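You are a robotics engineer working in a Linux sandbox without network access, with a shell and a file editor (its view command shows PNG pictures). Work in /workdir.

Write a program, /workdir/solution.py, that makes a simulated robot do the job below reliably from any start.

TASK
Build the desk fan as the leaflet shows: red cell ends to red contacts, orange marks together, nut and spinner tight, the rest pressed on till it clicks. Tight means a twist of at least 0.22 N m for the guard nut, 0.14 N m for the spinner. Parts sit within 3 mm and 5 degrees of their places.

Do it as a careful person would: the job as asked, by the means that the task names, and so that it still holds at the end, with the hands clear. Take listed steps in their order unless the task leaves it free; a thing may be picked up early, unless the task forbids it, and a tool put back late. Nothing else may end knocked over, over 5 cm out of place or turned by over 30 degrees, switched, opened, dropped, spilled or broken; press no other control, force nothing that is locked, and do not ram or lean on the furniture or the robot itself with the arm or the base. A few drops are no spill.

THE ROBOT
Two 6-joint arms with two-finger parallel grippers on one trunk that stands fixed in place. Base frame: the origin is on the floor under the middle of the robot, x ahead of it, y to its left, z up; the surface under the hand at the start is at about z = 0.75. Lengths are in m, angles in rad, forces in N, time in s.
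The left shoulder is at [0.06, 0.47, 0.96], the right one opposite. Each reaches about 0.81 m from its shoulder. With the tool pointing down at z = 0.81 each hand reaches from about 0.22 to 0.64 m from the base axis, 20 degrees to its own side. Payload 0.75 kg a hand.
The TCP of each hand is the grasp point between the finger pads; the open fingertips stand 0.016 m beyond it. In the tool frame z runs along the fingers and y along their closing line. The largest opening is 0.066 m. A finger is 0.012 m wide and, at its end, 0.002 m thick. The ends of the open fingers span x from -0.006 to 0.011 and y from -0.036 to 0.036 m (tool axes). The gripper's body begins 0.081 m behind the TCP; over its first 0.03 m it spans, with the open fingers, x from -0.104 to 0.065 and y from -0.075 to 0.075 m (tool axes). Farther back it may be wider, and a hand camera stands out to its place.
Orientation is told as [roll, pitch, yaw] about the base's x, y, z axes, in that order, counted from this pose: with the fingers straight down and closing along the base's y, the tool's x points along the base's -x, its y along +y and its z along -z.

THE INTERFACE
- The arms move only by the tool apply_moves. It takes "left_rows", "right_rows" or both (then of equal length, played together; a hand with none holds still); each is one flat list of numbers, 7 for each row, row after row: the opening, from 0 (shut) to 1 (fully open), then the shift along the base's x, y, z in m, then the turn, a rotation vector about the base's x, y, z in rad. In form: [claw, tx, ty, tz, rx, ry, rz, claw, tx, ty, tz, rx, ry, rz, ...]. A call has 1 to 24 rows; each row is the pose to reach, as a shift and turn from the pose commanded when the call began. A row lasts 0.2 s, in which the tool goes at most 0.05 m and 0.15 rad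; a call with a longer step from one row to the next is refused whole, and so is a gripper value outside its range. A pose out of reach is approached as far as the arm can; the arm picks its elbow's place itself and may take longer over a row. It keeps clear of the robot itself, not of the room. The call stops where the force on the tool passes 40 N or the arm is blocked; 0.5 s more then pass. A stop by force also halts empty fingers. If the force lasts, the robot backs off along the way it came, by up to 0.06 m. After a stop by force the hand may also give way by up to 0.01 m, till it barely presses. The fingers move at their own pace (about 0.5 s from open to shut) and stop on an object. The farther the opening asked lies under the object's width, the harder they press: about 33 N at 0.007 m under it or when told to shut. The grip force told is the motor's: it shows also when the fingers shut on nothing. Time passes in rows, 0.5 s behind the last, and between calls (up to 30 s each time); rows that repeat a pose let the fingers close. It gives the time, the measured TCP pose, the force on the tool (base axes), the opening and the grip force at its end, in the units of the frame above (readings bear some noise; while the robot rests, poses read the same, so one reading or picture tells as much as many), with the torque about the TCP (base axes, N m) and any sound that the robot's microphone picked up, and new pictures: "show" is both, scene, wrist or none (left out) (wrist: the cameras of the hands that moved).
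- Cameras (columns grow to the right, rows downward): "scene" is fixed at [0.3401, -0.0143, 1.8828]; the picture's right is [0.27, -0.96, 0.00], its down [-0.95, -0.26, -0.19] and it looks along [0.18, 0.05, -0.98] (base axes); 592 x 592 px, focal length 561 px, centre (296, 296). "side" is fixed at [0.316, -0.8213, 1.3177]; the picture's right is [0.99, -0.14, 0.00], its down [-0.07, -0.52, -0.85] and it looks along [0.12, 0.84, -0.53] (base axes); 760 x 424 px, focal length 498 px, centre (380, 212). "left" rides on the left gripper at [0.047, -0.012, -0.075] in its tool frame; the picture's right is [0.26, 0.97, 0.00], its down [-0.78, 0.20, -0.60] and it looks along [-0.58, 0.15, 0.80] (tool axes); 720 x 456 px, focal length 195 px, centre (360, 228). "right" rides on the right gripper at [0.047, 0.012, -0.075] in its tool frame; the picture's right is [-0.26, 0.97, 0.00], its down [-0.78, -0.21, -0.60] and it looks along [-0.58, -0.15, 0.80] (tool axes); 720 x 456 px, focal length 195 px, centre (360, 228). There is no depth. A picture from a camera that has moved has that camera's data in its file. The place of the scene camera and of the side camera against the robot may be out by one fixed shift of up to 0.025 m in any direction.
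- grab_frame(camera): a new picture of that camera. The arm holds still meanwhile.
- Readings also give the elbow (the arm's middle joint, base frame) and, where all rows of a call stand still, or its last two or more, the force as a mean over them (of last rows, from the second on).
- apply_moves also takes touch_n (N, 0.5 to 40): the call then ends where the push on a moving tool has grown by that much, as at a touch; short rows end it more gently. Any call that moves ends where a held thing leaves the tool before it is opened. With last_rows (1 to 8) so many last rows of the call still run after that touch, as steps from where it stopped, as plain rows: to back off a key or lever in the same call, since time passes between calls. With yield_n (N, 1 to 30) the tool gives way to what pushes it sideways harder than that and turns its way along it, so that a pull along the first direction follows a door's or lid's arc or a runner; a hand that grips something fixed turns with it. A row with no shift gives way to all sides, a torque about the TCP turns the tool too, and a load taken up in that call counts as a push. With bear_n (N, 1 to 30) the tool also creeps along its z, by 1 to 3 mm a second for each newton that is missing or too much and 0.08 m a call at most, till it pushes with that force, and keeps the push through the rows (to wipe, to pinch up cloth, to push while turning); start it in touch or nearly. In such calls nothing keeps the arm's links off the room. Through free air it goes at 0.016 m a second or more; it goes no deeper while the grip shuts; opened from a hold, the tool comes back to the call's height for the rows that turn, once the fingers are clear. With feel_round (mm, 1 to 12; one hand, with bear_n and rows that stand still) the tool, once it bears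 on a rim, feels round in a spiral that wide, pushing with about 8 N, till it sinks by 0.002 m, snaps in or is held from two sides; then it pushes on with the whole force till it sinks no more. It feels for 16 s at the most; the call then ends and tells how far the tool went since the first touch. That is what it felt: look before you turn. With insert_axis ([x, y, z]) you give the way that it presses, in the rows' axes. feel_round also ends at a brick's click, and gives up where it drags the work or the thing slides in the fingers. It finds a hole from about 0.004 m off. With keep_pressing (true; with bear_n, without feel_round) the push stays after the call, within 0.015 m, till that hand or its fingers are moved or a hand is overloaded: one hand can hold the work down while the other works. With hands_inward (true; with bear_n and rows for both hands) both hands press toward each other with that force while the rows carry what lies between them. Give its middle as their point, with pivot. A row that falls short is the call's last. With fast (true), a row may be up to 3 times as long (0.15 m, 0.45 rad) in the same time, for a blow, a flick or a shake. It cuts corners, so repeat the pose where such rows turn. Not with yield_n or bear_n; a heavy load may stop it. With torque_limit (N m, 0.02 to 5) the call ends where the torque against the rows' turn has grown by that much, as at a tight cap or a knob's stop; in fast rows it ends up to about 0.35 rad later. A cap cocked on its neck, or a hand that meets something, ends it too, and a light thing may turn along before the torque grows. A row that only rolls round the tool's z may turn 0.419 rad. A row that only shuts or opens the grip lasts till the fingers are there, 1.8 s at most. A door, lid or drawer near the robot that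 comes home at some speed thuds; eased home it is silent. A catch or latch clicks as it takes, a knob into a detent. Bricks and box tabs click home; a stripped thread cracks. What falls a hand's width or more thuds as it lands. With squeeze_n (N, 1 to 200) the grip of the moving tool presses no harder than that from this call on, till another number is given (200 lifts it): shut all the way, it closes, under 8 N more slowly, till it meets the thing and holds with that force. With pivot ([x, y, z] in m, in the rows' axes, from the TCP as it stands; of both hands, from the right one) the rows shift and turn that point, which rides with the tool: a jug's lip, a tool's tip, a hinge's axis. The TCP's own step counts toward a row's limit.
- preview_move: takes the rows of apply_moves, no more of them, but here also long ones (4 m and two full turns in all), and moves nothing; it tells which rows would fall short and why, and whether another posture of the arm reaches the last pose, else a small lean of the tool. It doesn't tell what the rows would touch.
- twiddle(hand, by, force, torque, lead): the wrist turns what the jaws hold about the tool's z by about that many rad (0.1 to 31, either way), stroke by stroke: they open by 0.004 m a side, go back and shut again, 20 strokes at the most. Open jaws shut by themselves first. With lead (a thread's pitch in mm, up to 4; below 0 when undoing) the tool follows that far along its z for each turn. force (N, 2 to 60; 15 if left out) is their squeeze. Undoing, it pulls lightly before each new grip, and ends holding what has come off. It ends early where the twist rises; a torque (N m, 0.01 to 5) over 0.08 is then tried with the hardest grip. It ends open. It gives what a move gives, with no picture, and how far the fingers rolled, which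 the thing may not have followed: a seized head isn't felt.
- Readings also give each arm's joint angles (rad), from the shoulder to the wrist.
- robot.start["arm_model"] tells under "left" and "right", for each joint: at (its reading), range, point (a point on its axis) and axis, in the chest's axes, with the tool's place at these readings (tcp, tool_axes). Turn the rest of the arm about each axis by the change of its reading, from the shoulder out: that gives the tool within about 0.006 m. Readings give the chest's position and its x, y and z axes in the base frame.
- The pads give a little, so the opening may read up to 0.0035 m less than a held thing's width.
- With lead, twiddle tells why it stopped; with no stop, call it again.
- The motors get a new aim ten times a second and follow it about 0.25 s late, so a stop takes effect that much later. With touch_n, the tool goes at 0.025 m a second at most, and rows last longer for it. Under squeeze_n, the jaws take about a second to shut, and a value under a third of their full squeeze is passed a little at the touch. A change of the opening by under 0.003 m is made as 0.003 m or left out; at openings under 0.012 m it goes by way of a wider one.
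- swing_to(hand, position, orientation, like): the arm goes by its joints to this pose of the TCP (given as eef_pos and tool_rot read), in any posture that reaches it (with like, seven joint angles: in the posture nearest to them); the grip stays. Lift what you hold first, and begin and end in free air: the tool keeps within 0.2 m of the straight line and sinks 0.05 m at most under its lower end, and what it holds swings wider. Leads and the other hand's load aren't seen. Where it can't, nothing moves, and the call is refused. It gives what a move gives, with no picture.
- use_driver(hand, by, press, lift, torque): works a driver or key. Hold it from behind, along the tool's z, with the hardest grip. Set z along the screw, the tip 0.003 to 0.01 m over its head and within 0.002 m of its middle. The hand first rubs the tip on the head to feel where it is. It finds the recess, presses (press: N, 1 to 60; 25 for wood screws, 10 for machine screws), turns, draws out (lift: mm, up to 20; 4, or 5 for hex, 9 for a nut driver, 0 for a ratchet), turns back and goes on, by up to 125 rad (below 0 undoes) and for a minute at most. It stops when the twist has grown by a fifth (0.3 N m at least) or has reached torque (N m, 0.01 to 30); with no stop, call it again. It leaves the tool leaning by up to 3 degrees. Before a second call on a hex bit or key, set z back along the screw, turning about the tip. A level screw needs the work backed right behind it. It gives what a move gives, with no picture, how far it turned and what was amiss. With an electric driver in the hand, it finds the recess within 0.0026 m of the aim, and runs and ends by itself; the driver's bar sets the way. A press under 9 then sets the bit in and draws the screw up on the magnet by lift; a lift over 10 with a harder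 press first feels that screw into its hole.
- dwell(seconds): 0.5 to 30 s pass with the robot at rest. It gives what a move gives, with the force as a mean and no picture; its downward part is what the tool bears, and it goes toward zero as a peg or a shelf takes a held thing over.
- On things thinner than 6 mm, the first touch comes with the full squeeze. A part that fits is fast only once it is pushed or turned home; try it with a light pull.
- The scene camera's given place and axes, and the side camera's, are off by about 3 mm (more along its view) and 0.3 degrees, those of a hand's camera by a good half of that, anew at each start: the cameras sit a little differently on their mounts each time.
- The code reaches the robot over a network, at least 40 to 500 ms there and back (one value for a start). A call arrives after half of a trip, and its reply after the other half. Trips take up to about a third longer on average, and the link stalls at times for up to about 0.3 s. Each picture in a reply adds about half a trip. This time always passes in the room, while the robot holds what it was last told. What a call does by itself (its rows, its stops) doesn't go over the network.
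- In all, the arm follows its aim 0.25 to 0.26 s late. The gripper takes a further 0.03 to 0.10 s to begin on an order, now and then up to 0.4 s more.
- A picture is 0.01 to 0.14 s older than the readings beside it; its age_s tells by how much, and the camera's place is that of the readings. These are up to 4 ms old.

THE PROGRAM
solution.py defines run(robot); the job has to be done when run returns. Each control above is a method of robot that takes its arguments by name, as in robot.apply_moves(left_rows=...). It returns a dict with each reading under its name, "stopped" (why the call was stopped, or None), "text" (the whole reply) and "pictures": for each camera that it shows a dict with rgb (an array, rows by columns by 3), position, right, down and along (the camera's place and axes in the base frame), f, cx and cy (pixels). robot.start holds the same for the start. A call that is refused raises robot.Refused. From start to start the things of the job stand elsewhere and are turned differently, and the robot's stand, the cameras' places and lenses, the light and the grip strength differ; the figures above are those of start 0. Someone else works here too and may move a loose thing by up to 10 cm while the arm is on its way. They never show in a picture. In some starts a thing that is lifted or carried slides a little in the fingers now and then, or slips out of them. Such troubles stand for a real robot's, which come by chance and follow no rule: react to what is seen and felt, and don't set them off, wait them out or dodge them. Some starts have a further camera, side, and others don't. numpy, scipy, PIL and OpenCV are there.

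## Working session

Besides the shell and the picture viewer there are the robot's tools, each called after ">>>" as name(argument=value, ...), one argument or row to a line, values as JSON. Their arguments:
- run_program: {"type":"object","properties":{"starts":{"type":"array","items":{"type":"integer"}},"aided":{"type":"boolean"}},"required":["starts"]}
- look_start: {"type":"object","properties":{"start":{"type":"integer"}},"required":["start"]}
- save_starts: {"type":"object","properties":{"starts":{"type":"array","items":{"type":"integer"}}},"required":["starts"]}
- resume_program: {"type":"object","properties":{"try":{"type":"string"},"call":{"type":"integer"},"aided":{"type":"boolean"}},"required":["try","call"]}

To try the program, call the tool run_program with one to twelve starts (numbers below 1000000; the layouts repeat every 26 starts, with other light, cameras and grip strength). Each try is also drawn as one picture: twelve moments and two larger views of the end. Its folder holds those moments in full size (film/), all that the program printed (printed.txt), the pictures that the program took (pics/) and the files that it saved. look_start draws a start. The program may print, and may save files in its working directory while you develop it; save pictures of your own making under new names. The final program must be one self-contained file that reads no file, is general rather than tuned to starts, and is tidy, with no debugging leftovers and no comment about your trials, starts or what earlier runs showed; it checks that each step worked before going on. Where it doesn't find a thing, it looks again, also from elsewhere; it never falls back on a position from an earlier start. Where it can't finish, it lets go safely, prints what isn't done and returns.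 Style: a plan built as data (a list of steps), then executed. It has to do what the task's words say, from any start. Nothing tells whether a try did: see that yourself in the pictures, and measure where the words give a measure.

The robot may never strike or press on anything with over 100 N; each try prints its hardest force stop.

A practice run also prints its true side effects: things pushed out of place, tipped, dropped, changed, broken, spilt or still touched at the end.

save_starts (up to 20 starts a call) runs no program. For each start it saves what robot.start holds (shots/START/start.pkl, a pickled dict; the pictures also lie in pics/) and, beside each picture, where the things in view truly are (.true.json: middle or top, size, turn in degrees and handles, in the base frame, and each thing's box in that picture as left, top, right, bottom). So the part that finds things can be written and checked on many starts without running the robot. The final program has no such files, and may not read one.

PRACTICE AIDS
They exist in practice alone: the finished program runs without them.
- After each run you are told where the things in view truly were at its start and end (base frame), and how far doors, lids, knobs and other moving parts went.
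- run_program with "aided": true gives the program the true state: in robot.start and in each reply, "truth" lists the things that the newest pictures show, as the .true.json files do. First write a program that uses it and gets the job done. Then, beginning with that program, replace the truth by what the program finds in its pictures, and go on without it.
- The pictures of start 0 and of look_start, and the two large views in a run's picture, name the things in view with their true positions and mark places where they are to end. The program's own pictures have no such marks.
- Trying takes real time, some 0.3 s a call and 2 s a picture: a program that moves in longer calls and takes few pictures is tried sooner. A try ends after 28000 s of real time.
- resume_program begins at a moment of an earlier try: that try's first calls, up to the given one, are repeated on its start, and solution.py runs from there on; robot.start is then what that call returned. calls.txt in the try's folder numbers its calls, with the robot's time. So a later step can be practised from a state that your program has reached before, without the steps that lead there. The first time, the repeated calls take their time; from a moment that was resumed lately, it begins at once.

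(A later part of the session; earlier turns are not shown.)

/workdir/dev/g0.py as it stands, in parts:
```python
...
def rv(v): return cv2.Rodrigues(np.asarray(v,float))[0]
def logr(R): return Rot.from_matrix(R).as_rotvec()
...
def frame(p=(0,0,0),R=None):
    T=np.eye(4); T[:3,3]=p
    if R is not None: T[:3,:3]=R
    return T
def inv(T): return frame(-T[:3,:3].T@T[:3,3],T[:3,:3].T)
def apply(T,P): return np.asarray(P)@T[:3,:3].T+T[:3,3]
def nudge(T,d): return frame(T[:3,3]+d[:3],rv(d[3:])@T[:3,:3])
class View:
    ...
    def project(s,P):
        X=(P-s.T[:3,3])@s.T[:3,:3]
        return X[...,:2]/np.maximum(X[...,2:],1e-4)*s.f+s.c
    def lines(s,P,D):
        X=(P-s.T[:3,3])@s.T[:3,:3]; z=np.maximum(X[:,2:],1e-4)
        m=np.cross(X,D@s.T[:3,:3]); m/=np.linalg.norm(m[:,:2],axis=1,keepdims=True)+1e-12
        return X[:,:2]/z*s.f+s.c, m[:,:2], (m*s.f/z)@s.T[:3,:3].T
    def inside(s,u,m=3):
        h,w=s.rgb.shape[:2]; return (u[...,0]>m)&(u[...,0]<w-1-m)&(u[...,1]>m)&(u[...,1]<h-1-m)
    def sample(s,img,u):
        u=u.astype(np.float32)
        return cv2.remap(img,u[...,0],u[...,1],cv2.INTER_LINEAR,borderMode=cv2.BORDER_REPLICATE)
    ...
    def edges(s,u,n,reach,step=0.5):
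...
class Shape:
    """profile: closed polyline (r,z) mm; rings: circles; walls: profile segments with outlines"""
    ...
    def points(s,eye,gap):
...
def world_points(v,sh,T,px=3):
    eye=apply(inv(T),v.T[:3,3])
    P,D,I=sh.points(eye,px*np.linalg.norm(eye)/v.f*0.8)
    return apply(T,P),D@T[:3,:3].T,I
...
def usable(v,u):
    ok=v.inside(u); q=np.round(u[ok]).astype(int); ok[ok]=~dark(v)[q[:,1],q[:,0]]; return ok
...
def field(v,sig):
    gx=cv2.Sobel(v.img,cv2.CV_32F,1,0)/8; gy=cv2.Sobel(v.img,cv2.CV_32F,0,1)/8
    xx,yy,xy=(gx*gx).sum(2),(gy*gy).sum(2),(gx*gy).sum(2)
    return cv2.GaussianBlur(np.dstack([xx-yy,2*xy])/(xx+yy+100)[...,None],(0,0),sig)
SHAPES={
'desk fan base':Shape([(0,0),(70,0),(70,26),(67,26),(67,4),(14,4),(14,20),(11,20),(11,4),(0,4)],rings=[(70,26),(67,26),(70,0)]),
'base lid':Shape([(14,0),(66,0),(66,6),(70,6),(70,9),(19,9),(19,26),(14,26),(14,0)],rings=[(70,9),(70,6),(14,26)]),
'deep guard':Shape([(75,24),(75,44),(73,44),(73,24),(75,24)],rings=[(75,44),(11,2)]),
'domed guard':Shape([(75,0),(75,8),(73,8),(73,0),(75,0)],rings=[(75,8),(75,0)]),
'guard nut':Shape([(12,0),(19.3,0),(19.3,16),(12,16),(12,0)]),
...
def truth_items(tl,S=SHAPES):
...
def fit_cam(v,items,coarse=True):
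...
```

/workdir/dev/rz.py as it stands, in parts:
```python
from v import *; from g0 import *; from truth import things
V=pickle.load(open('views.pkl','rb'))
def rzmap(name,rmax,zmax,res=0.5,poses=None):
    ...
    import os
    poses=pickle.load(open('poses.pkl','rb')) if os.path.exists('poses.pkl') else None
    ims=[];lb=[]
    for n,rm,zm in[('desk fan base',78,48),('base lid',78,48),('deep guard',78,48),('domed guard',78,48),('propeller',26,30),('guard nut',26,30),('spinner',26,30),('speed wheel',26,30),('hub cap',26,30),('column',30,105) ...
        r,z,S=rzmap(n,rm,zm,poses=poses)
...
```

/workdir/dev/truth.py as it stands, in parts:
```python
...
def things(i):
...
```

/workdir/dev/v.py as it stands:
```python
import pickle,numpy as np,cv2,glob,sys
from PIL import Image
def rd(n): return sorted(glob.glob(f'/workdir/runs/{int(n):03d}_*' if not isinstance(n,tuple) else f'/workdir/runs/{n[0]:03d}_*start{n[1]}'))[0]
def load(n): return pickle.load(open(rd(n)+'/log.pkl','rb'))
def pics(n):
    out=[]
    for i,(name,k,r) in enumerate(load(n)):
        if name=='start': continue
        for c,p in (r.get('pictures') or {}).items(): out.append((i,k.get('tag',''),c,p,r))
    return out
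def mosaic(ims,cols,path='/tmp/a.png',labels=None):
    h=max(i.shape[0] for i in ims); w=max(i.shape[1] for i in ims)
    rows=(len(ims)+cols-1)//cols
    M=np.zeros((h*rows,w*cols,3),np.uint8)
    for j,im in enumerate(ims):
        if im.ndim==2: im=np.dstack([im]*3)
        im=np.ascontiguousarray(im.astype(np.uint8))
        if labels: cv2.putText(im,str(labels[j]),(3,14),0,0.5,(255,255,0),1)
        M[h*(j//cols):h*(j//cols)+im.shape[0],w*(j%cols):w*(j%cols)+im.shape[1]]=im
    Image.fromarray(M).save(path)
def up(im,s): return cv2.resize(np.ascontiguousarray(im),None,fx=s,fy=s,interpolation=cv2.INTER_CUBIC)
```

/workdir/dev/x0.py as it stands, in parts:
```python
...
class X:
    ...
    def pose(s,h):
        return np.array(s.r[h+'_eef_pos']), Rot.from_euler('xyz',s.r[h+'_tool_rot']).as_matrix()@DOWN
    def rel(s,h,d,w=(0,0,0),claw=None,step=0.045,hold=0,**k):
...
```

```bash
cd /workdir/dev; cat > sh1.py <<'E'
from g0 import *
S=SHAPES
S['desk fan base']=Shape([(0,0),(68,0),(70,2),(70,26),(67,26),(67,6),(16,6),(16,25),(12,25),(12,6),(0,6)],rings=[(70,26),(67,26),(67,6),(16,6),(16,25),(12,25),(70,2)],walls=[(70,2,26),(16,6,25)])
S['domed guard']=Shape([(72,0),(72,6),(75,6),(75,14),(70,14),(70,0),(72,0),(0,30),(22,30),(22,42),(12,42),(12,35),(0,35)],open_=[6],rings=[(75,6),(75,14),(70,14),(22,42),(12,42),(12,35),(72,0)],walls=[(75,6,14)])
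S['deep guard']=Shape([(75,22),(75,44),(72.5,44),(72.5,22),(75,22),(12,0),(28,0),(28,3),(12,3),(12,0)],open_=[4],rings=[(75,44),(72.5,44),(72.5,22),(75,22),(12,3),(12,0),(28,3)],walls=[(75,22,44)])
S['propeller']=Shape([(3.5,0),(15,0),(15,23),(3.5,23),(3.5,0)],rings=[(15,23),(3.5,23)],walls=[(15,0,23)])
S['base lid']=Shape([(14,0),(66,0),(66,6),(70,6),(70,10),(21,10),(21,26),(14,26),(14,0)],rings=[(70,10),(70,6),(14,26),(21,26),(21,10)],walls=[])
S['column']=Shape([(0,0),(12,0),(12,20),(14,20),(14,74),(9,74),(9,85),(0,85)],rings=[(14,74),(9,85),(12,0),(9,74),(14,20),(14,60),(14,56)],walls=[(12,0,20),(14,20,74),(9,74,85)])
S['motor pod']=Shape([(0,0),(23,0),(27,8),(27,50),(11,50),(11,66),(3,66),(3,101),(0,101)],rings=[(23,0),(27,50),(11,50),(27,8),(11,66),(3,101)],walls=[(27,8,50),(11,50,66),(3,68,101)])
S['hub cap']=Shape([(0,0),(12,0),(12,7),(17,7),(17,15),(14.5,18),(0,18)],rings=[(12,0),(17,7),(17,15),(14.5,18)])
S['spinner']=Shape([(0,0),(13.3,0),(13.3,13),(12,16),(0,16)])
E
cat > t3.py <<'E'
from v import *; from sh1 import *; from truth import things
V=pickle.load(open('views.pkl','rb'))
np.set_printoptions(precision=2,suppress=True,linewidth=200)
TI={st:truth_items(things(st)) for st in (8,24)}; T0={st:[T.copy() for n,T in TI[st]] for st in TI}
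vs=[]
for d in V:
    v=View(d['pic']); v.T=d['T']
    if len(sys.argv)>1: v.T=v.T0.copy(); fit_cam(v,[(S[n],T) for n,T in TI[d['st']]])
    vs.append(v)
idx={};N=0
def add(k,n):
    global N; idx[k]=N; N+=n
for i in range(len(V)): add(('v',i),6)
for st in TI:
    for k in range(len(TI[st])): add(('o',st,k),3)
for n,s in S.items():
    for i in range(len(s.rings)): add((n,i),2)
    for i in range(len(s.walls)): add((n,100+i),2)
for it,reach in enumerate([3,3,2.5,2,2,2,1.5,1.5,1.5,1.5]):
    H=np.zeros((N,N)); b=np.zeros(N); stat={}
    for i,(d,v) in enumerate(zip(V,vs)):
        for k,(n,T) in enumerate(TI[d['st']]):
            P,D,I=world_points(v,S[n],T); u,nn,g=v.lines(P,D); ok=usable(v,u)
            if ok.sum()<6: continue
            P,u,nn,g,I=P[ok],u[ok],nn[ok],g[ok],I[ok]
            e,w=v.edges(u,nn,reach); w=w/(1+(e/(0.4*reach))**2)
            near=np.linalg.norm(T[:3,3]-v.T[:3,3])<0.23
            J=np.zeros((len(P),N)); a=idx['v',i]; J[:,a:a+6]=-np.c_[g,np.cross(P-v.T[:3,3],g)]
            a=idx['o',d['st'],k]; J[:,a:a+2]=g[:,:2]; J[:,a+2]=np.cross(P-T[:3,3],g)[:,2]
            if near:
                Q=apply(inv(T),P); gl=g@T[:3,:3]; col=np.array([idx[n,j] for j in I]); ar=np.arange(len(P))
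                J[ar,col]=(gl[:,:2]*Q[:,:2]).sum(1)/np.linalg.norm(Q[:,:2],axis=1); J[ar,col+1]=gl[:,2]
                for j in set(I): stat.setdefault((n,j),[]).extend(w[I==j])
            else: w=w*0.5
            nz=np.flatnonzero(np.abs(J).sum(0)); J=J[:,nz]; H[np.ix_(nz,nz)]+=(J.T*w)@J; b[nz]+=(J.T*w)@e
        a=idx['v',i]; H[range(a,a+6),range(a,a+6)]+=[1e4]*3+[3e2]*3
    for st in TI:
        for k,(n,T) in enumerate(TI[st]):
            a=idx['o',st,k]; W=2e7 if n!='propeller' else 1e5; H[a,a]+=W;H[a+1,a+1]+=W;H[a+2,a+2]+=1e3; b[a:a+2]+=W*(T0[st][k][:2,3]-T[:2,3])
    for k,a in idx.items():
        if k[0] in S: H[a,a]+=3e6; H[a+1,a+1]+=3e6
    for n in('desk fan base','deep guard'): a=idx[n,0]; H[a+1,a+1]+=1e13
    x=np.linalg.solve(H,b)
    for i,v in enumerate(vs): a=idx['v',i]; v.T=nudge(v.T,x[a:a+6])
    for st in TI:
        for k,(n,T) in enumerate(TI[st]): a=idx['o',st,k]; T[:]=nudge(T,np.r_[x[a:a+2],0,0,0,x[a+2]])
    for n,s in S.items():
        old=s.rings.copy()
        for i in range(len(s.rings)):
            a=idx[n,i]; s.rings[i]+=x[a:a+2]
        if not hasattr(s,'r0'):
            s.r0=old; s.w0=[w.copy() for w in s.walls]
            def pts(eye,gap,s=s):
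                r,w=s.rings,s.walls; s.rings,s.walls=s.r0,s.w0
                P,D,I=Shape.points(s,eye,gap); s.rings,s.walls=r,w
                for i in set(I):
                    m=I==i
                    if i<100: P[m,:2]*=r[i,0]/s.r0[i,0]; P[m,2]=r[i,1]
                    else: P[m,:2]*=w[i-100][0]/s.w0[i-100][0]
                return P,D,I
            s.points=pts; s.walls=[w.copy() for w in s.walls]
        for i in range(len(s.walls)): s.walls[i][0]+=x[idx[n,100+i]]
C=np.linalg.inv(H)
for n,s in S.items():
    print(n,' '.join(f'({r*1e3:.1f},{z*1e3:.1f}|{np.mean(stat.get((n,i),[0])):.2f})' for i,(r,z) in enumerate(s.rings)),'walls',[round(float(w[0])*1e3,1) for w in s.walls])
for i,(d,v) in enumerate(zip(V,vs)): d['T']=v.T; a=idx['v',i]; d['H']=H[a:a+6,a:a+6]
for st in TI: print(st,[(n[:6],((T[:2,3]-t[:2,3])*1e3).round(1).tolist()) for (n,T),t in zip(TI[st],T0[st])])
pickle.dump(V,open('views.pkl','wb')); pickle.dump(TI,open('poses.pkl','wb'))
E
time python3 t3.py 1; python3 rz.py | cut -c1-260
```

```text
desk fan base (70.0,26.0|0.84) (66.9,25.4|0.79) (67.0,5.2|0.66) (16.0,5.4|0.66) (16.0,24.0|0.79) (12.1,22.9|0.76) (69.9,2.1|0.84) walls [70.0, 15.8]
base lid (70.0,9.7|0.90) (69.8,6.5|0.78) (14.2,24.3|0.76) (21.0,25.9|0.48) (21.0,10.1|0.54) walls []
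deep guard (75.1,44.0|0.78) (72.0,43.3|0.67) (72.0,22.1|0.82) (75.2,22.8|0.73) (12.2,2.8|0.91) (12.3,2.6|0.93) (28.0,3.2|0.88) walls [75.2]
domed guard (75.0,6.6|0.85) (75.1,14.2|0.83) (69.0,14.5|0.68) (22.1,42.3|0.74) (12.1,41.5|0.71) (12.4,34.5|0.55) (72.4,2.4|0.69) walls [75.1]
guard nut (12.5,1.3|0.66) (12.2,16.2|0.81) (19.2,0.7|0.36) (19.5,16.3|0.52) walls [19.9]
spinner (11.9,16.3|0.63) (13.4,0.4|0.37) (13.8,12.6|0.55) walls [13.9]
speed wheel (10.6,0.3|0.64) (10.6,17.8|0.78) walls [10.9]
hub cap (11.9,1.6|0.46) (17.0,7.5|0.76) (17.1,15.3|0.90) (14.1,18.5|0.60) walls [11.7, 17.0]
motor pod (21.7,-0.9|0.33) (26.7,48.1|0.23) (12.1,49.6|0.57) (25.1,5.0|0.65) (11.0,64.3|0.49) (4.0,99.8|0.54) walls [26.8, 11.1, 3.6]
column (14.2,73.3|0.75) (9.0,84.7|0.66) (12.0,1.8|0.86) (8.8,74.4|0.70) (14.2,21.0|0.69) (14.2,60.2|0.56) (14.4,56.4|0.67) walls [12.1, 14.2, 8.8]
battery cell (8.4,-31.8|0.62) (8.9,32.6|0.75) walls [9.2]
propeller (17.8,26.4|0.63) (4.0,26.3|0.87) walls [17.3]
8 [('desk f', [0.1, 0.2]), ('deep g', [-0.1, 0.5]), ('propel', [-2.8, 1.0]), ('batter', [0.1, -0.0]), ('batter', [0.3, -0.2]), ('base l', [0.0, -0.4]), ('speed ', [0.1, -0.0]), ('column', [-0.5, 0.2]), ('motor ', [-0.1, -0.2]), ('guard ', [0.1, -0.1]), ('spinne', [0.0, -0.1]), ('domed ', [0.0, 0.2]), ('hub ca', [0.0, 0.0])]
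24 [('desk f', [-0.5, -0.1]), ('deep g', [-0.0, 0.3]), ('propel', [-1.5, 0.9]), ('batter', [-0.1, 0.1]), ('batter', [0.4, 0.3]), ('base l', [0.3, -0.5]), ('speed ', [0.0, -0.2]), ('column', [0.2, 0.1]), ('motor ', [-0.3, -0.3]), ('guard ', [-0.1, -0.2]), ('spinne', [0.1, -0.0]), ('domed ', [0.1, 0.1]), ('hub ca', [-0.1, 0.3])]
desk fan base [(12.0, 23.0, 464), (70.0, 26.0, 434), (67.0, 25.0, 414), (16.0, 24.0, 401), (67.0, 5.5, 260), (16.0, 5.5, 242), (69.5, 1.5, 206), (63.0, 21.0, 185), (65.0, 19.0, 182), (14.5, 15.5, 176), (16.0, 12.0, 176), (73.0, 2.0, 175), (71.0, 18.0, 173), (7
base lid [(14.0, 24.5, 471), (70.0, 9.5, 443), (21.0, 26.0, 186), (12.5, 12.5, 174), (14.5, 6.5, 169), (13.5, 9.0, 168), (21.0, 10.0, 161), (16.5, 27.0, 159), (12.5, 16.0, 147), (25.0, 14.5, 135), (24.0, 12.5, 134), (24.5, 19.5, 125), (19.0, 14.0, 124), (10.5,
deep guard [(75.0, 44.0, 358), (72.5, 42.0, 237), (12.0, 3.0, 206), (66.5, 9.0, 193), (74.0, 21.0, 180), (67.5, 47.5, 174), (64.5, 7.0, 163), (68.0, 44.0, 137), (28.0, 3.0, 136), (7.5, 6.5, 135), (3.0, 7.5, 135), (3.5, 5.0, 114), (8.5, -0.5, 112), (48.0, 6.5, 
domed guard [(12.0, 41.5, 360), (75.0, 14.5, 331), (22.0, 42.5, 287), (7.0, 37.5, 232), (62.0, 26.0, 212), (60.0, 25.5, 203), (6.0, 43.5, 202), (6.5, 40.5, 198), (11.5, 35.5, 195), (9.5, 42.0, 193), (69.0, 14.5, 193), (43.0, 28.0, 187), (60.5, 23.0, 186), (41.
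propeller [(4.0, 26.5, 472), (18.0, 26.5, 336)]
guard nut [(12.0, 16.0, 534), (19.5, 16.0, 340), (24.0, 2.5, 194), (11.0, 3.5, 185), (24.0, 11.0, 183), (6.5, 8.5, 180), (20.0, 3.0, 166), (20.0, 7.5, 165), (8.5, 11.0, 157), (13.5, 22.5, 139), (17.0, -3.0, 135), (15.5, 21.0, 130), (14.0, 8.0, 127), (17.5, 4.5
spinner [(12.0, 16.5, 309), (14.0, 13.5, 270), (14.0, 1.5, 128), (14.5, 4.0, 125), (16.5, 0.0, 124), (18.5, 5.0, 108), (18.5, 9.0, 88), (19.0, 11.5, 81), (17.5, 15.5, 69), (10.0, 4.0, 64), (13.0, 24.5, 62)]
speed wheel [(10.5, 18.0, 460), (11.0, 0.5, 148), (11.5, 11.5, 146), (11.5, 6.0, 131), (15.0, 3.5, 122), (15.5, 1.5, 121)]
hub cap [(17.0, 15.0, 460), (14.0, 18.5, 339), (17.5, 8.0, 246), (20.5, 2.5, 162), (20.0, 5.5, 154), (15.5, 0.0, 141), (18.5, 24.0, 100)]
column [(14.5, 73.5, 347), (9.0, 84.5, 291), (7.5, 86.5, 251), (12.0, 1.5, 241), (12.0, 73.0, 232), (14.5, 21.5, 224), (9.0, 74.5, 224), (14.5, 56.5, 208), (6.5, 73.0, 208), (8.5, 72.5, 199), (15.0, 60.5, 156), (12.0, -2.0, 140), (1.0, 73.0, 136), (10.5, 55.5,
motor pod [(27.0, 44.0, 387), (26.5, 48.0, 231), (2.5, 65.0, 198), (12.5, 61.5, 185), (11.5, 45.5, 182), (3.0, 67.0, 176), (11.0, 64.5, 175), (12.5, 49.5, 168), (16.0, 46.5, 162), (10.5, 61.5, 160), (6.0, 65.0, 154), (12.0, 41.0, 153), (2.0, 61.5, 152), (27.0,
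real	1m16.895s
user	1m14.190s
sys	0m6.710s
```

```bash
cd /workdir/dev; cat > sh1.py <<'E'
from g0 import *
S=SHAPES
S['desk fan base']=Shape([(0,0),(68,0),(70,2),(70,26),(68,26),(67,25),(67,5),(16,5),(16,24),(13,24),(12,23),(12,5),(0,5)],rings=[(70,26),(67,25),(67,5),(16,5),(16,24),(12,23),(70,2),(12,5)],walls=[(70,2,26),(16,5,24)])
S['domed guard']=Shape([(70,0),(72,2),(72,6),(75,6),(75,14),(69,14),(69,0),(70,0),(0,30),(22,30),(22,42),(13,42),(12,41),(12,35),(0,35)],open_=[7],rings=[(75,6),(75,14),(69,14),(22,42),(12,41),(12,35),(72,2),(22,30)],walls=[(75,6,14)])
S['deep guard']=Shape([(75,22),(75,44),(73,44),(72,43),(72,22),(75,22),(12,0),(28,0),(28,3),(12,3),(12,0)],open_=[5],rings=[(75,44),(72,43),(72,22),(75,22),(12,3),(28,3)],walls=[(75,22,44)])
S['propeller']=Shape([(4,0),(18,0),(18,23),(4,23),(4,0)],rings=[(18,23),(4,23),(18,0)],walls=[(18,0,23)])
S['base lid']=Shape([(14,0),(66,0),(66,6),(70,6),(70,10),(21,10),(21,26),(15.5,26),(14,24.5),(14,0)],rings=[(70,10),(70,6),(14,24.5),(21,26),(21,10)],walls=[])
S['column']=Shape([(0,0),(10.5,0),(12,1.5),(12,21),(14,21),(14,73),(13,74),(9,74),(9,84.5),(7.5,86),(0,86)],rings=[(14,73),(9,84.5),(12,1.5),(9,74),(14,21),(14,60),(14,56)],walls=[(12,2,20),(14,21,73),(9,74,84)])
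S['motor pod']=Shape([(0,0),(22,0),(27,8),(27,44),(12,44),(12,61),(10,63),(4,63),(4,99),(2,101),(0,101)],rings=[(22,0),(27,44),(12,44),(27,8),(12,61),(4,63),(4,99)],walls=[(27,8,44),(12,44,61),(4,63,99)])
S['hub cap']=Shape([(0,0),(10.5,0),(12,1.5),(12,7),(17,7),(17,15),(14,18),(0,18)],rings=[(12,1.5),(17,7),(17,15),(14,18)])
S['spinner']=Shape([(0,0),(13.6,0),(13.6,13),(12,16),(0,16)])
E
sed -i "s/if len(sys.argv)>1:/if d['tag'][:3] in('pro','mot','pod'):/" t3.py; python3 t3.py | head -12;  python3 rz.py | grep -E "pod|prop"| cut -c1-400
cat > kin.py <<'E'
from v import *; from g0 import *
def chain(m,q):
    R=np.eye(3); t=np.zeros(3); A=[];Pn=[]
    for a,p,q0,qq in zip(m['axis'],m['point'],m['at'],q):
        a=R@np.array(a); p=R@np.array(p)+t; A.append(a);Pn.append(p+[0,0,.96])
        r=rv(a*(qq-q0)); R=r@R; t=r@(t-p)+p
    return np.array(A),np.array(Pn),R@m['tcp']+t+[0,0,.96],R@np.array(m['tool_axes']).T
if __name__=='__main__':
  np.set_printoptions(precision=1,suppress=True,linewidth=200)
  V=pickle.load(open('views.pkl','rb'))
  for st in(8,24):
    M=pickle.load(open(f'../shots/{st}/start.pkl','rb'))['arm_model']
    for h in('left','right'):
        Js=[];es=[];Ws=[];ds=[]
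        for d in V:
            if d['st']!=st or d['hand']!=h: continue
            A,Pn,tcp,R=chain(M[h],d['r'][h+'_joint angles']); v=View(d['pic']); c=v.T0[:3,3]
            tcp2=np.array(d['r'][h+'_eef_pos'])
            e=np.r_[d['T'][:3,3]-c,logr(d['T'][:3,:3]@v.T0[:3,:3].T)]
            J=np.c_[np.cross(A,c-Pn),A].T[:,[0,1,3,4,5,6]]
            Jc=np.zeros((6,6)); Jc[:3,:3]=R; Jc[3:,3:]=R
            Jb=np.eye(6); Jb[:3,3:]=np.cross(np.eye(3),c-Pn[1]).T
            Js.append(np.c_[J,Jc,Jb]); es.append(e); Ws.append(np.linalg.inv(np.linalg.inv(d['H'])*10+np.diag([.0007**2]*3+[.003**2]*3))); ds.append((d,tcp2-c,tcp-tcp2))
        for prior in([.05]*6+[.002]*3+[.004]*3+[1e-5]*6,[.05]*6+[.005]*3+[.05]*3+[.02]*3+[.03]*3):
            w=np.ones(len(Js))
            for it in range(5):
                H=np.diag(1/np.array(prior)**2)+sum(k*J.T@W@J for J,W,k in zip(Js,Ws,w)); x=np.linalg.solve(H,sum(k*J.T@W@e for J,W,e,k in zip(Js,Ws,es,w)))
                r=np.array([e-J@x for e,J in zip(es,Js)]); chi=np.array([a@W@a for a,W in zip(r,Ws)]); w=1/(1+chi/30)
            print(st,h,len(r),'joints',np.degrees(x[:6]),'cam',x[6:9]*1e3,np.degrees(x[9:12]),'base',x[12:15]*1e3,np.degrees(x[15:]),'med',np.median(abs(r),0)*np.r_[[1e3]*3,[57.3]*3],np.median(chi).round(1))
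        print('fk',np.abs([d[2] for d in ds]).max(0)*1e3)
E
python3 kin.py
```

```text
desk fan base (70.0,26.0|0.86) (67.0,25.2|0.82) (67.0,5.2|0.66) (16.0,5.5|0.65) (16.0,23.9|0.79) (12.1,22.8|0.84) (69.9,2.2|0.84) (12.4,4.9|0.47) walls [70.0, 15.9]
base lid (69.9,9.8|0.90) (69.8,6.7|0.78) (14.2,24.3|0.86) (21.0,26.1|0.48) (21.0,10.2|0.54) walls []
deep guard (75.1,44.0|0.78) (72.1,43.1|0.72) (72.1,22.0|0.81) (75.2,22.8|0.75) (12.2,2.7|0.89) (28.0,3.1|0.87) walls [75.3]
domed guard (74.9,6.6|0.85) (75.0,14.2|0.83) (68.9,14.5|0.69) (22.1,42.3|0.73) (12.2,41.2|0.80) (12.3,34.5|0.56) (71.4,2.0|0.76) (22.2,30.0|0.60) walls [74.9]
guard nut (12.4,1.4|0.64) (12.2,16.2|0.81) (19.1,0.6|0.36) (19.5,16.2|0.52) walls [19.9]
spinner (11.8,16.4|0.65) (13.5,0.6|0.38) (13.8,12.6|0.56) walls [14.0]
speed wheel (10.6,0.3|0.64) (10.6,17.8|0.78) walls [10.9]
hub cap (10.8,0.7|0.47) (17.0,7.6|0.76) (17.1,15.4|0.90) (14.1,18.5|0.60) walls [12.4, 17.0]
motor pod (24.7,3.9|0.87) (27.1,43.3|0.79) (11.2,44.3|0.85) (25.0,4.2|0.79) (12.3,61.0|0.61) (5.8,64.3|0.79) (3.8,99.3|0.62) walls [27.0, 11.9, 3.7]
column (14.2,73.2|0.80) (9.0,84.6|0.74) (12.0,1.9|0.89) (8.8,74.3|0.69) (14.2,21.0|0.69) (14.1,60.1|0.56) (14.4,56.4|0.68) walls [12.1, 14.2, 8.8]
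battery cell (8.4,-31.7|0.71) (8.9,32.7|0.76) walls [9.2]
propeller (18.0,23.7|0.61) (4.0,23.7|0.81) (18.0,1.7|0.44) walls [18.0]
propeller [(4.0, 23.5, 476), (18.0, 24.0, 319), (18.5, 18.0, 109), (13.0, 15.5, 104)]
motor pod [(27.0, 43.5, 425), (11.5, 44.5, 220), (2.5, 64.0, 199), (12.5, 61.0, 199), (11.5, 63.5, 179), (3.0, 66.0, 178), (10.5, 60.5, 166), (27.0, 13.0, 166), (6.0, 64.5, 163), (15.5, 45.5, 160), (2.0, 60.5, 154), (27.0, 34.5, 154), (12.5, 49.0, 153), (12.5, 59.0, 152)]
8 left 24 joints [-0.4 -0.5  0.6  1.9 -1.5 -0.2] cam [0.9 0.8 0.2] [ 0.1 -0.1 -0. ] base [-0.  0.  0.] [-0.  0.  0.] med [0.5 1.8 0.8 0.1 0.1 0.1] 4.7
8 left 24 joints [-0.5 -0.2 -0.   1.7 -1.5 -0.3] cam [0.  1.1 0.4] [ 0.   0.1 -0. ] base [-4.8  0.3  0.3] [-0.2  0.2  0.2] med [0.3 0.3 0.6 0.  0.1 0.1] 0.7
fk [0.5 0.6 1. ]
8 right 50 joints [ 0.8  0.4 -0.6 -2.7  0.9 -1.6] cam [ 2.5 -0.  -4.1] [ 0.1  0.1 -0. ] base [0. 0. 0.] [-0. -0.  0.] med [0.5 1.  0.5 0.2 0.1 0.1] 2.9
8 right 50 joints [ 0.6 -0.1 -0.1 -2.6  0.8 -1.1] cam [ 3.  -0.6 -4.2] [ 0.  -0.1 -0.5] base [ 2.6  1.6 -0.1] [-0.3  0.1  0.2] med [0.3 0.2 0.4 0.  0.1 0.1] 0.7
fk [0.8 0.9 0.6]
24 left 27 joints [ 0.7  0.1 -0.1 -1.8  0.1  0.3] cam [-0.1 -0.1  0.1] [-0.1  0.3 -0. ] base [ 0. -0.  0.] [ 0.  0. -0.] med [0.2 0.1 0.3 0.1 0.1 0. ] 0.7
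24 left 27 joints [ 0.4 -0.3  0.  -1.8  0.1  0.1] cam [ 0.  -0.   0.2] [-0.   0.3 -0.1] base [ 0.  -1.7  0.2] [ 0.1  0.3 -0.1] med [0.3 0.2 0.2 0.  0.1 0. ] 0.3
fk [0.6 0.8 0.8]
24 right 27 joints [ 0.6 -0.2  0.1 -0.6 -0.3 -1. ] cam [ 0.1  1.5 -1.3] [-0.  0. -0.] base [-0. -0. -0.] [0. 0. 0.] med [0.4 0.6 0.5 0.1 0.1 0.1] 1.9
24 right 27 joints [ 0.2 -0.2 -0.4 -0.7 -0.2 -0.6] cam [-0.3  0.7 -2.3] [-0.   0.1 -0.7] base [-3.   0.5 -1.2] [0.1 0.4 0.1] med [0.1 0.2 0.2 0.  0.1 0. ] 0.2
fk [0.6 0.8 0.6]
```

```bash
cd /workdir/dev; cat > t4.py <<'E'
from v import *; from g0 import *
P=pics((5,8)); L=load((5,8))
ims=[]
for j in (47,49):
    i,tag,c,p,r=P[j]; print(L[i-1][2]['left_gripper_width'])
    im=(255*(p['rgb']/255.)**0.45).astype(np.uint8)[150:456,60:620]
    im=up(im,3)
    for x in range(60,620,20): cv2.line(im,((x-60)*3+1,0),((x-60)*3+1,8),(255,0,0)); cv2.putText(im,str(x),((x-60)*3-10,20),0,.4,(255,0,0))
    for y in range(160,456,20):
        cv2.putText(im,str(y),(0,(y-150)*3+5),0,.4,(255,0,0))
        for x in range(60,620,20): cv2.circle(im,((x-60)*3+1,(y-150)*3+1),1,(255,0,0),-1)
    ims.append(im[:800])
mosaic(ims,1)
print([L[P[j][0]-1][2][P[j][2]+'_gripper_width'] for j in range(47,57)])
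E
python3 t4.py
```

```text
0.066
0.033
[0.066, 0.05, 0.033, 0.017, 0.0, 0.066, 0.05, 0.033, 0.017, 0.0]
```

View /tmp/a.png

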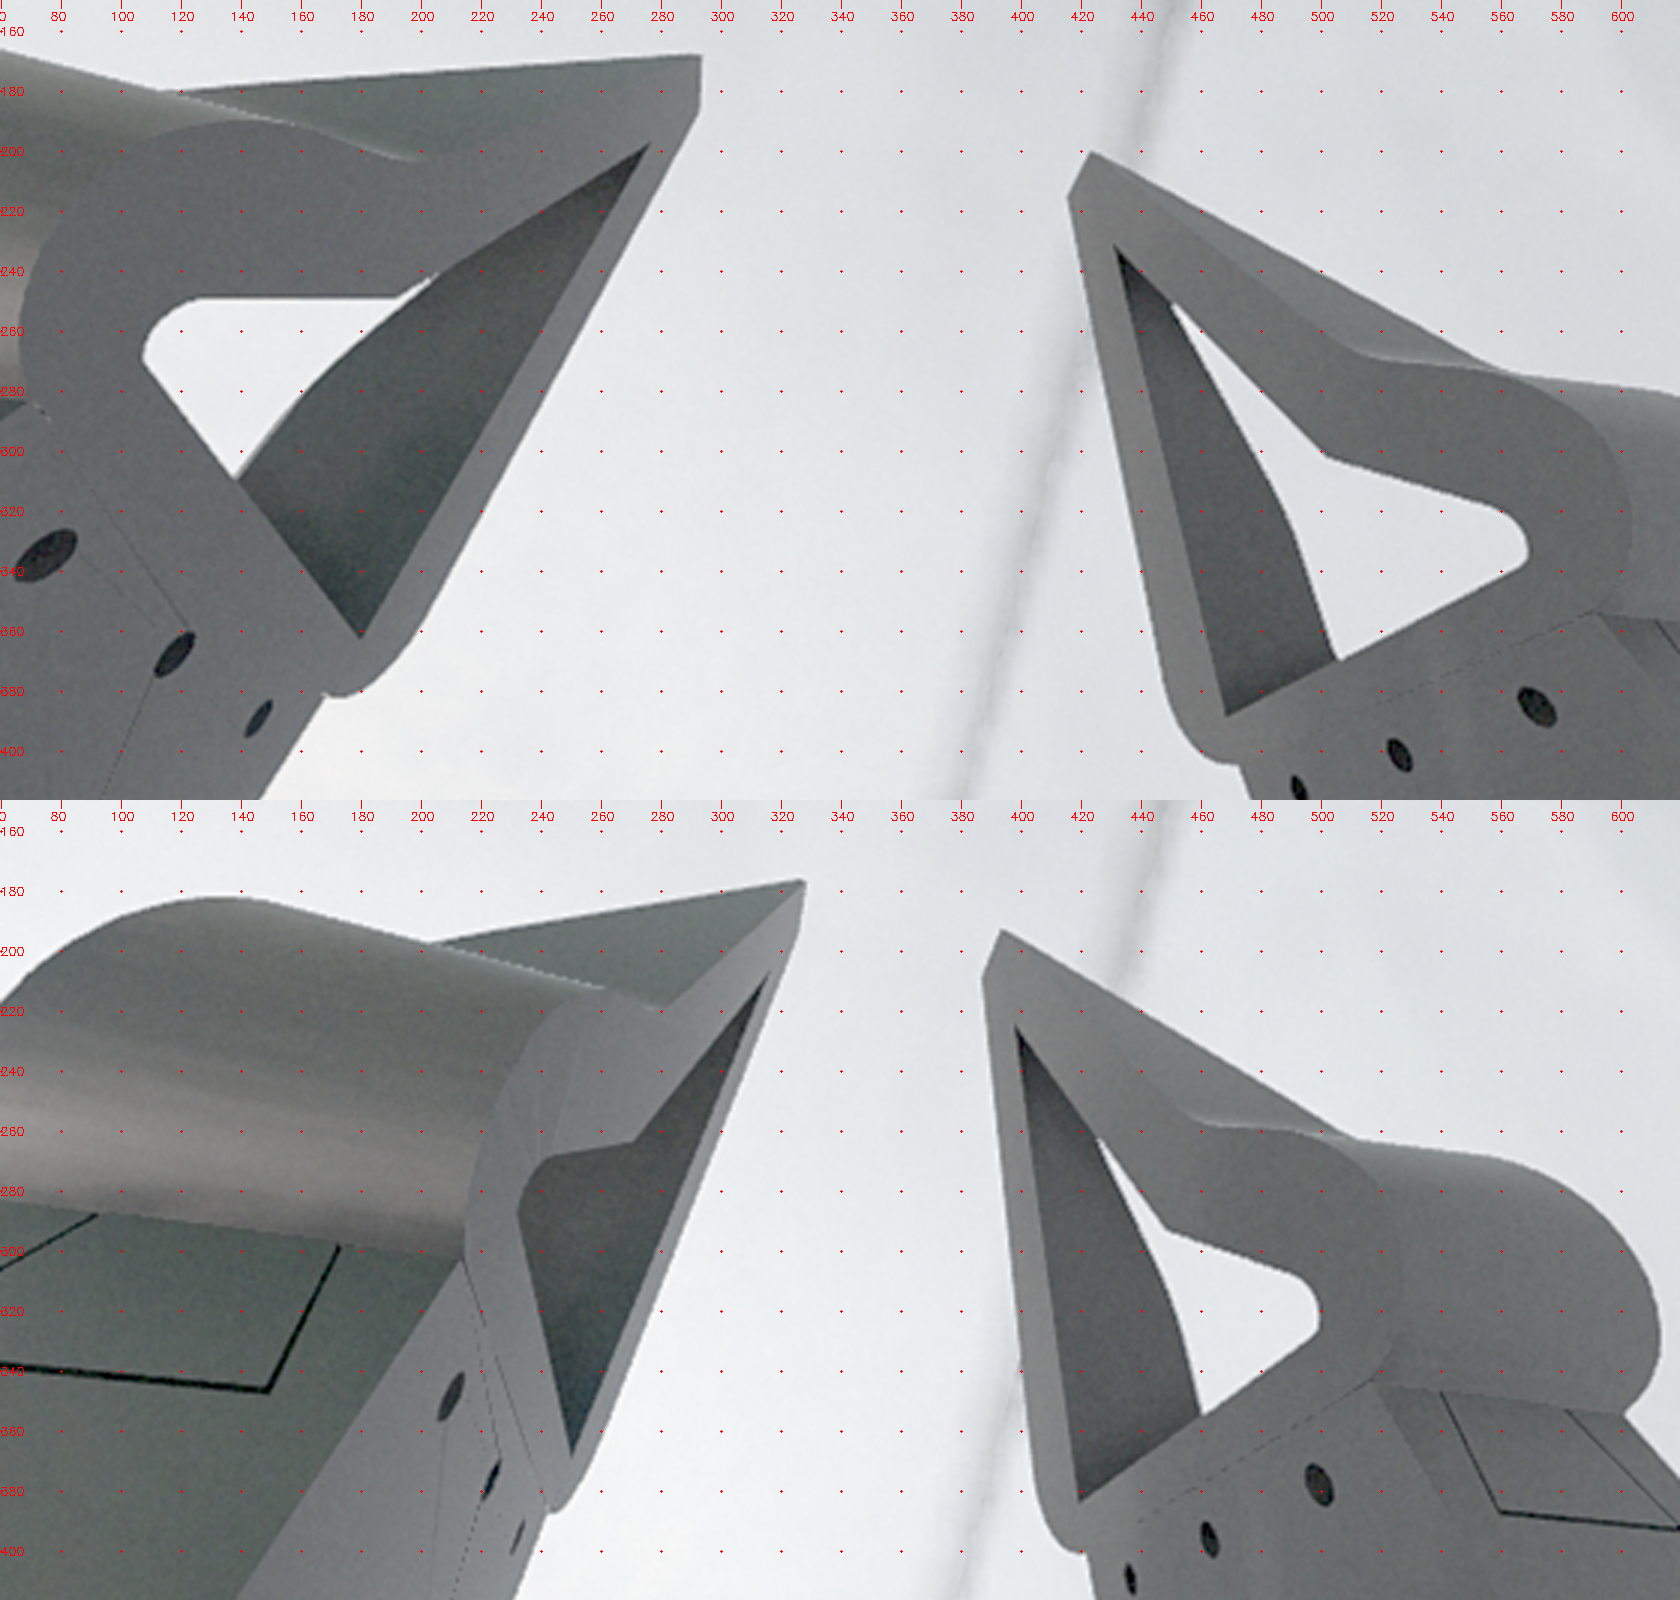

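```bash
cd /workdir/dev; cat > t5.py <<'E'
from v import *; from g0 import *
np.set_printoptions(precision=2,suppress=True,linewidth=200)
DOWN=np.diag([-1.,1,-1])
def mount(p,r,h):
    v=View(p); T=frame(r[h+'_eef_pos'],Rot.from_euler('xyz',r[h+'_tool_rot']).as_matrix()@DOWN); v.T0=inv(T)@v.T0; v.T=v.T0.copy(); return v
P=pics((5,8)); L=load((5,8))
FV=[(mount(P[j][3],L[P[j][0]-1][2],P[j][2]),L[P[j][0]-1][2][P[j][2]+'_gripper_width'],P[j][2]) for j in range(47,57)]
SV=[]
for st in range(40):
    s=pickle.load(open(f'../shots/{st}/start.pkl','rb'))
    for h in('left','right'): SV.append((mount(s['pictures'][h],s,h),0.066,h if st==8 else (st,h)))
for h in (0,1):
    with np.printoptions(precision=5): print(np.mean([v.T for v,_,_ in SV[h::2]],0), np.std([v.T[:3,3] for v,_,_ in SV[h::2]],0))
v=FV[0][0]
pts=dict(tipN=[(700,55),(1091,151),(806,881),(1002,929)],tipF=[(701,112),(1068,198),(798,933),(982,976)],rootF=[(415,630),(1163,695),(590,1450),(1037,1495)],
 htip=[(650,143),(1114,244),(769,973),(1016,1025)],hroot=[(361,639),(1225,716),(572,1459),(1079,1501)],hknee=[(397,297),(1325,457),(633,1142),(1168,1230)],
 hnear=[(143,365),(1523,568),(520,1220),(1316,1334)],knee=[(420,162),(1360,355),(665,1010),(1205,1123)],rootN=[(36,405),(1595,610),(463,1257),(1375,1380)],hk2=[(200,298),(1495,507),(555,1156),(1292,1274)])
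cfg=[(-1,.033),(1,.033),(-1,.0165),(1,.0165)]
def rays(us):
    for (X,Y),(s,hw) in zip(us,cfg):
        d=v.ray([(X-1)/3+60,(Y%800-1)/3+150]); o=v.T[:3,3]*[1,s,1]-[0,hw,0]; d=d*[1,s,1]; yield o,d/np.linalg.norm(d)
X={}
for k,us in pts.items():
    R=list(rays(us)); A=sum(np.eye(3)-np.outer(d,d) for o,d in R); x=np.linalg.solve(A,sum(o-d*(d@o) for o,d in R)); X[k]=x
    print(k,x*1e3,[round(float(np.linalg.norm(np.cross(x-o,d)))*1e3,2) for o,d in R])
R=list(rays([(165,92),(1510,372),(437,943),(1355,1138)])); N=np.array([np.cross(d,X['tipN']-o) for o,d in R]); d=np.linalg.svd(N)[2][2]; X['back']=X['tipN']+d/d[2]*-0.045; print(X['back']*1e3)
def seg(a,b,s0,s1): return np.array([X[a]+(X[b]-X[a])*s for s in(s0,s1)])
E=np.array([seg('tipN','tipF',.15,.85),seg('tipF','rootF',.03,.9),seg('tipN','back',.05,.9),seg('hknee','hk2',.1,.9),seg('hnear','hroot',.1,.35)])
ALL=FV+SV; keys={k:i for i,k in enumerate(dict.fromkeys(k for _,_,k in ALL))}; C=np.zeros((len(keys),6))
t=[np.linspace(0,1,n) for n in(8,40,40,12,10)]
def model(w):
    P=[];D=[];W=[];S=[]
    for s in(-1,1):
        for j,(e,tt) in enumerate(zip(E,t)):
            if j>2 and w<0.06: continue
            P.append((e[0]+np.outer(tt,e[1]-e[0])+[0,w/2,0])*[1,s,1]); D.append(np.tile((e[1]-e[0])*[1,s,1],(len(tt),1)))
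            ww=np.zeros((len(tt),10)); ww[:,2*j]=1-tt; ww[:,2*j+1]=tt; W.append(ww); S+=[s]*len(tt)
    return np.vstack(P),np.vstack(D),np.vstack(W),np.array(S)
for v,w,k in ALL:
    v.img=cv2.GaussianBlur(np.sqrt(v.rgb.astype(np.float32)*255),(0,0),.6)
    if w>.06:
        P,D,_,_=model(w); u,n,g=v.lines(P,D); ww=np.c_[n[:,0]**2-n[:,1]**2,2*n[:,0]*n[:,1]]
        G=np.mgrid[-7:7.1:.7,-7:7.1:.7,-7:7.1:.7].reshape(3,-1).T*MM
        sc=(v.sample(field(v,1.5),v.project(P[None]-G[:,None]))*ww).sum((1,2)); C[keys[k],:3]=G[sc.argmax()]
    v.img=cv2.GaussianBlur(v.rgb.astype(np.float32),(0,0),.6)
for reach in(3,3,2,2,2,2):
    N=30+6*len(keys); H=np.zeros((N,N)); b=np.zeros(N); rs=[]
    for v,w,k in ALL:
        if w<.01: continue
        v.T=nudge(v.T0,C[keys[k]]); P,D,W,S=model(w); u,n,g=v.lines(P,D); e,wt=v.edges(u,n,reach); wt=wt/(1+(e/.4/reach)**2)*v.inside(u)
        J=np.zeros((len(P),N)); J[:,:30]=(W[:,:,None]*(g*np.c_[S*S,S,S*S])[:,None]).reshape(-1,30); a=30+6*keys[k]; J[:,a:a+6]=-np.c_[g,np.cross(P-v.T[:3,3],g)]
        H+=(J.T*wt)@J; b+=(J.T*wt)@e; rs.append(np.sqrt((wt*e*e).sum()/wt.sum()))
    pr=np.r_[[1e4]*30,np.tile([1/.0015**2]*3+[1/.003**2]*3,len(keys))]; H+=np.diag(pr); b[30:]-=pr[30:]*C.ravel()
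    x=np.linalg.solve(H,b); E+=x[:30].reshape(5,2,3); C+=x[30:].reshape(-1,6)
print(np.percentile(rs,[10,50,90,100])); print((E*1e3).round(2).tolist()); sc=np.r_[[1e3]*3,[57.3]*3]
print(C.std(0)*sc,C[::2].mean(0)*sc,C[1::2].mean(0)*sc); print(C[:2]*sc, C[[keys[24,'left'],keys[24,'right']]]*sc, np.abs(C).max(0)*sc)
E
time python3 t5.py
```

```text
[[ 0.25583 -0.77593 -0.57661  0.04711]
 [ 0.96672  0.20528  0.15268 -0.01249]
 [-0.00011 -0.59648  0.80263 -0.07543]
 [ 0.       0.       0.       1.     ]] [0.00039 0.00035 0.00013]
[[-0.25598 -0.77576 -0.57677  0.04716]
 [ 0.96668 -0.20524 -0.15298  0.01253]
 [ 0.00029 -0.59672  0.80245 -0.07565]
 [ 0.       0.       0.       1.     ]] [0.00054 0.00047 0.00017]
tipN [ 6.88  1.27 18.14] [0.71, 0.05, 0.18, 0.54]
tipF [-2.72  0.78 17.2 ] [0.26, 0.28, 0.18, 0.52]
rootF [-29.46   8.57 -52.38] [0.26, 0.68, 0.25, 0.49]
htip [ 0.28  3.   -1.09] [0.42, 0.4, 0.46, 0.26]
hroot [-18.8    7.97 -56.42] [0.31, 0.1, 0.19, 0.28]
hknee [  9.01   7.2  -43.49] [0.42, 0.13, 0.29, 0.24]
hnear [ 16.84   8.31 -56.61] [0.46, 0.05, 0.14, 0.34]
knee [ 18.76   6.46 -39.18] [0.25, 0.24, 0.21, 0.16]
rootN [ 18.29   8.98 -59.87] [0.31, 0.16, 0.02, 0.2]
hk2 [ 18.13   8.02 -53.12] [0.7, 0.18, 0.19, 0.55]
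[ 16.96  18.73 -26.86]
[0.14 0.17 0.24 0.72]
[[[5.61, 0.14, 16.4], [-1.14, -0.01, 16.0]], [[-2.46, 0.23, 14.63], [-24.12, 6.17, -46.61]], [[7.87, 2.6, 16.17], [15.84, 18.16, -21.94]], [[10.61, 6.26, -43.9], [17.89, 7.17, -51.58]], [[13.3, 7.81, -55.52], [4.39, 7.48, -55.66]]]
[1.52 1.37 1.84 0.09 0.1  0.1 ] [-0.14  0.04  0.22  0.02 -0.01 -0.05] [ 0.14  0.05 -0.22 -0.01  0.01  0.05]
[[-0.21  0.69  1.19 -0.03  0.16  0.09]
 [ 2.73 -0.76 -3.95 -0.07  0.08  0.18]] [[ 0.78  0.24 -0.09 -0.05  0.13  0.03]
 [-0.06  1.82 -2.17 -0.08  0.13  0.02]] [4.56 3.85 5.28 0.25 0.26 0.26]
real	0m8.300s
user	0m8.475s
sys	0m1.242s
```

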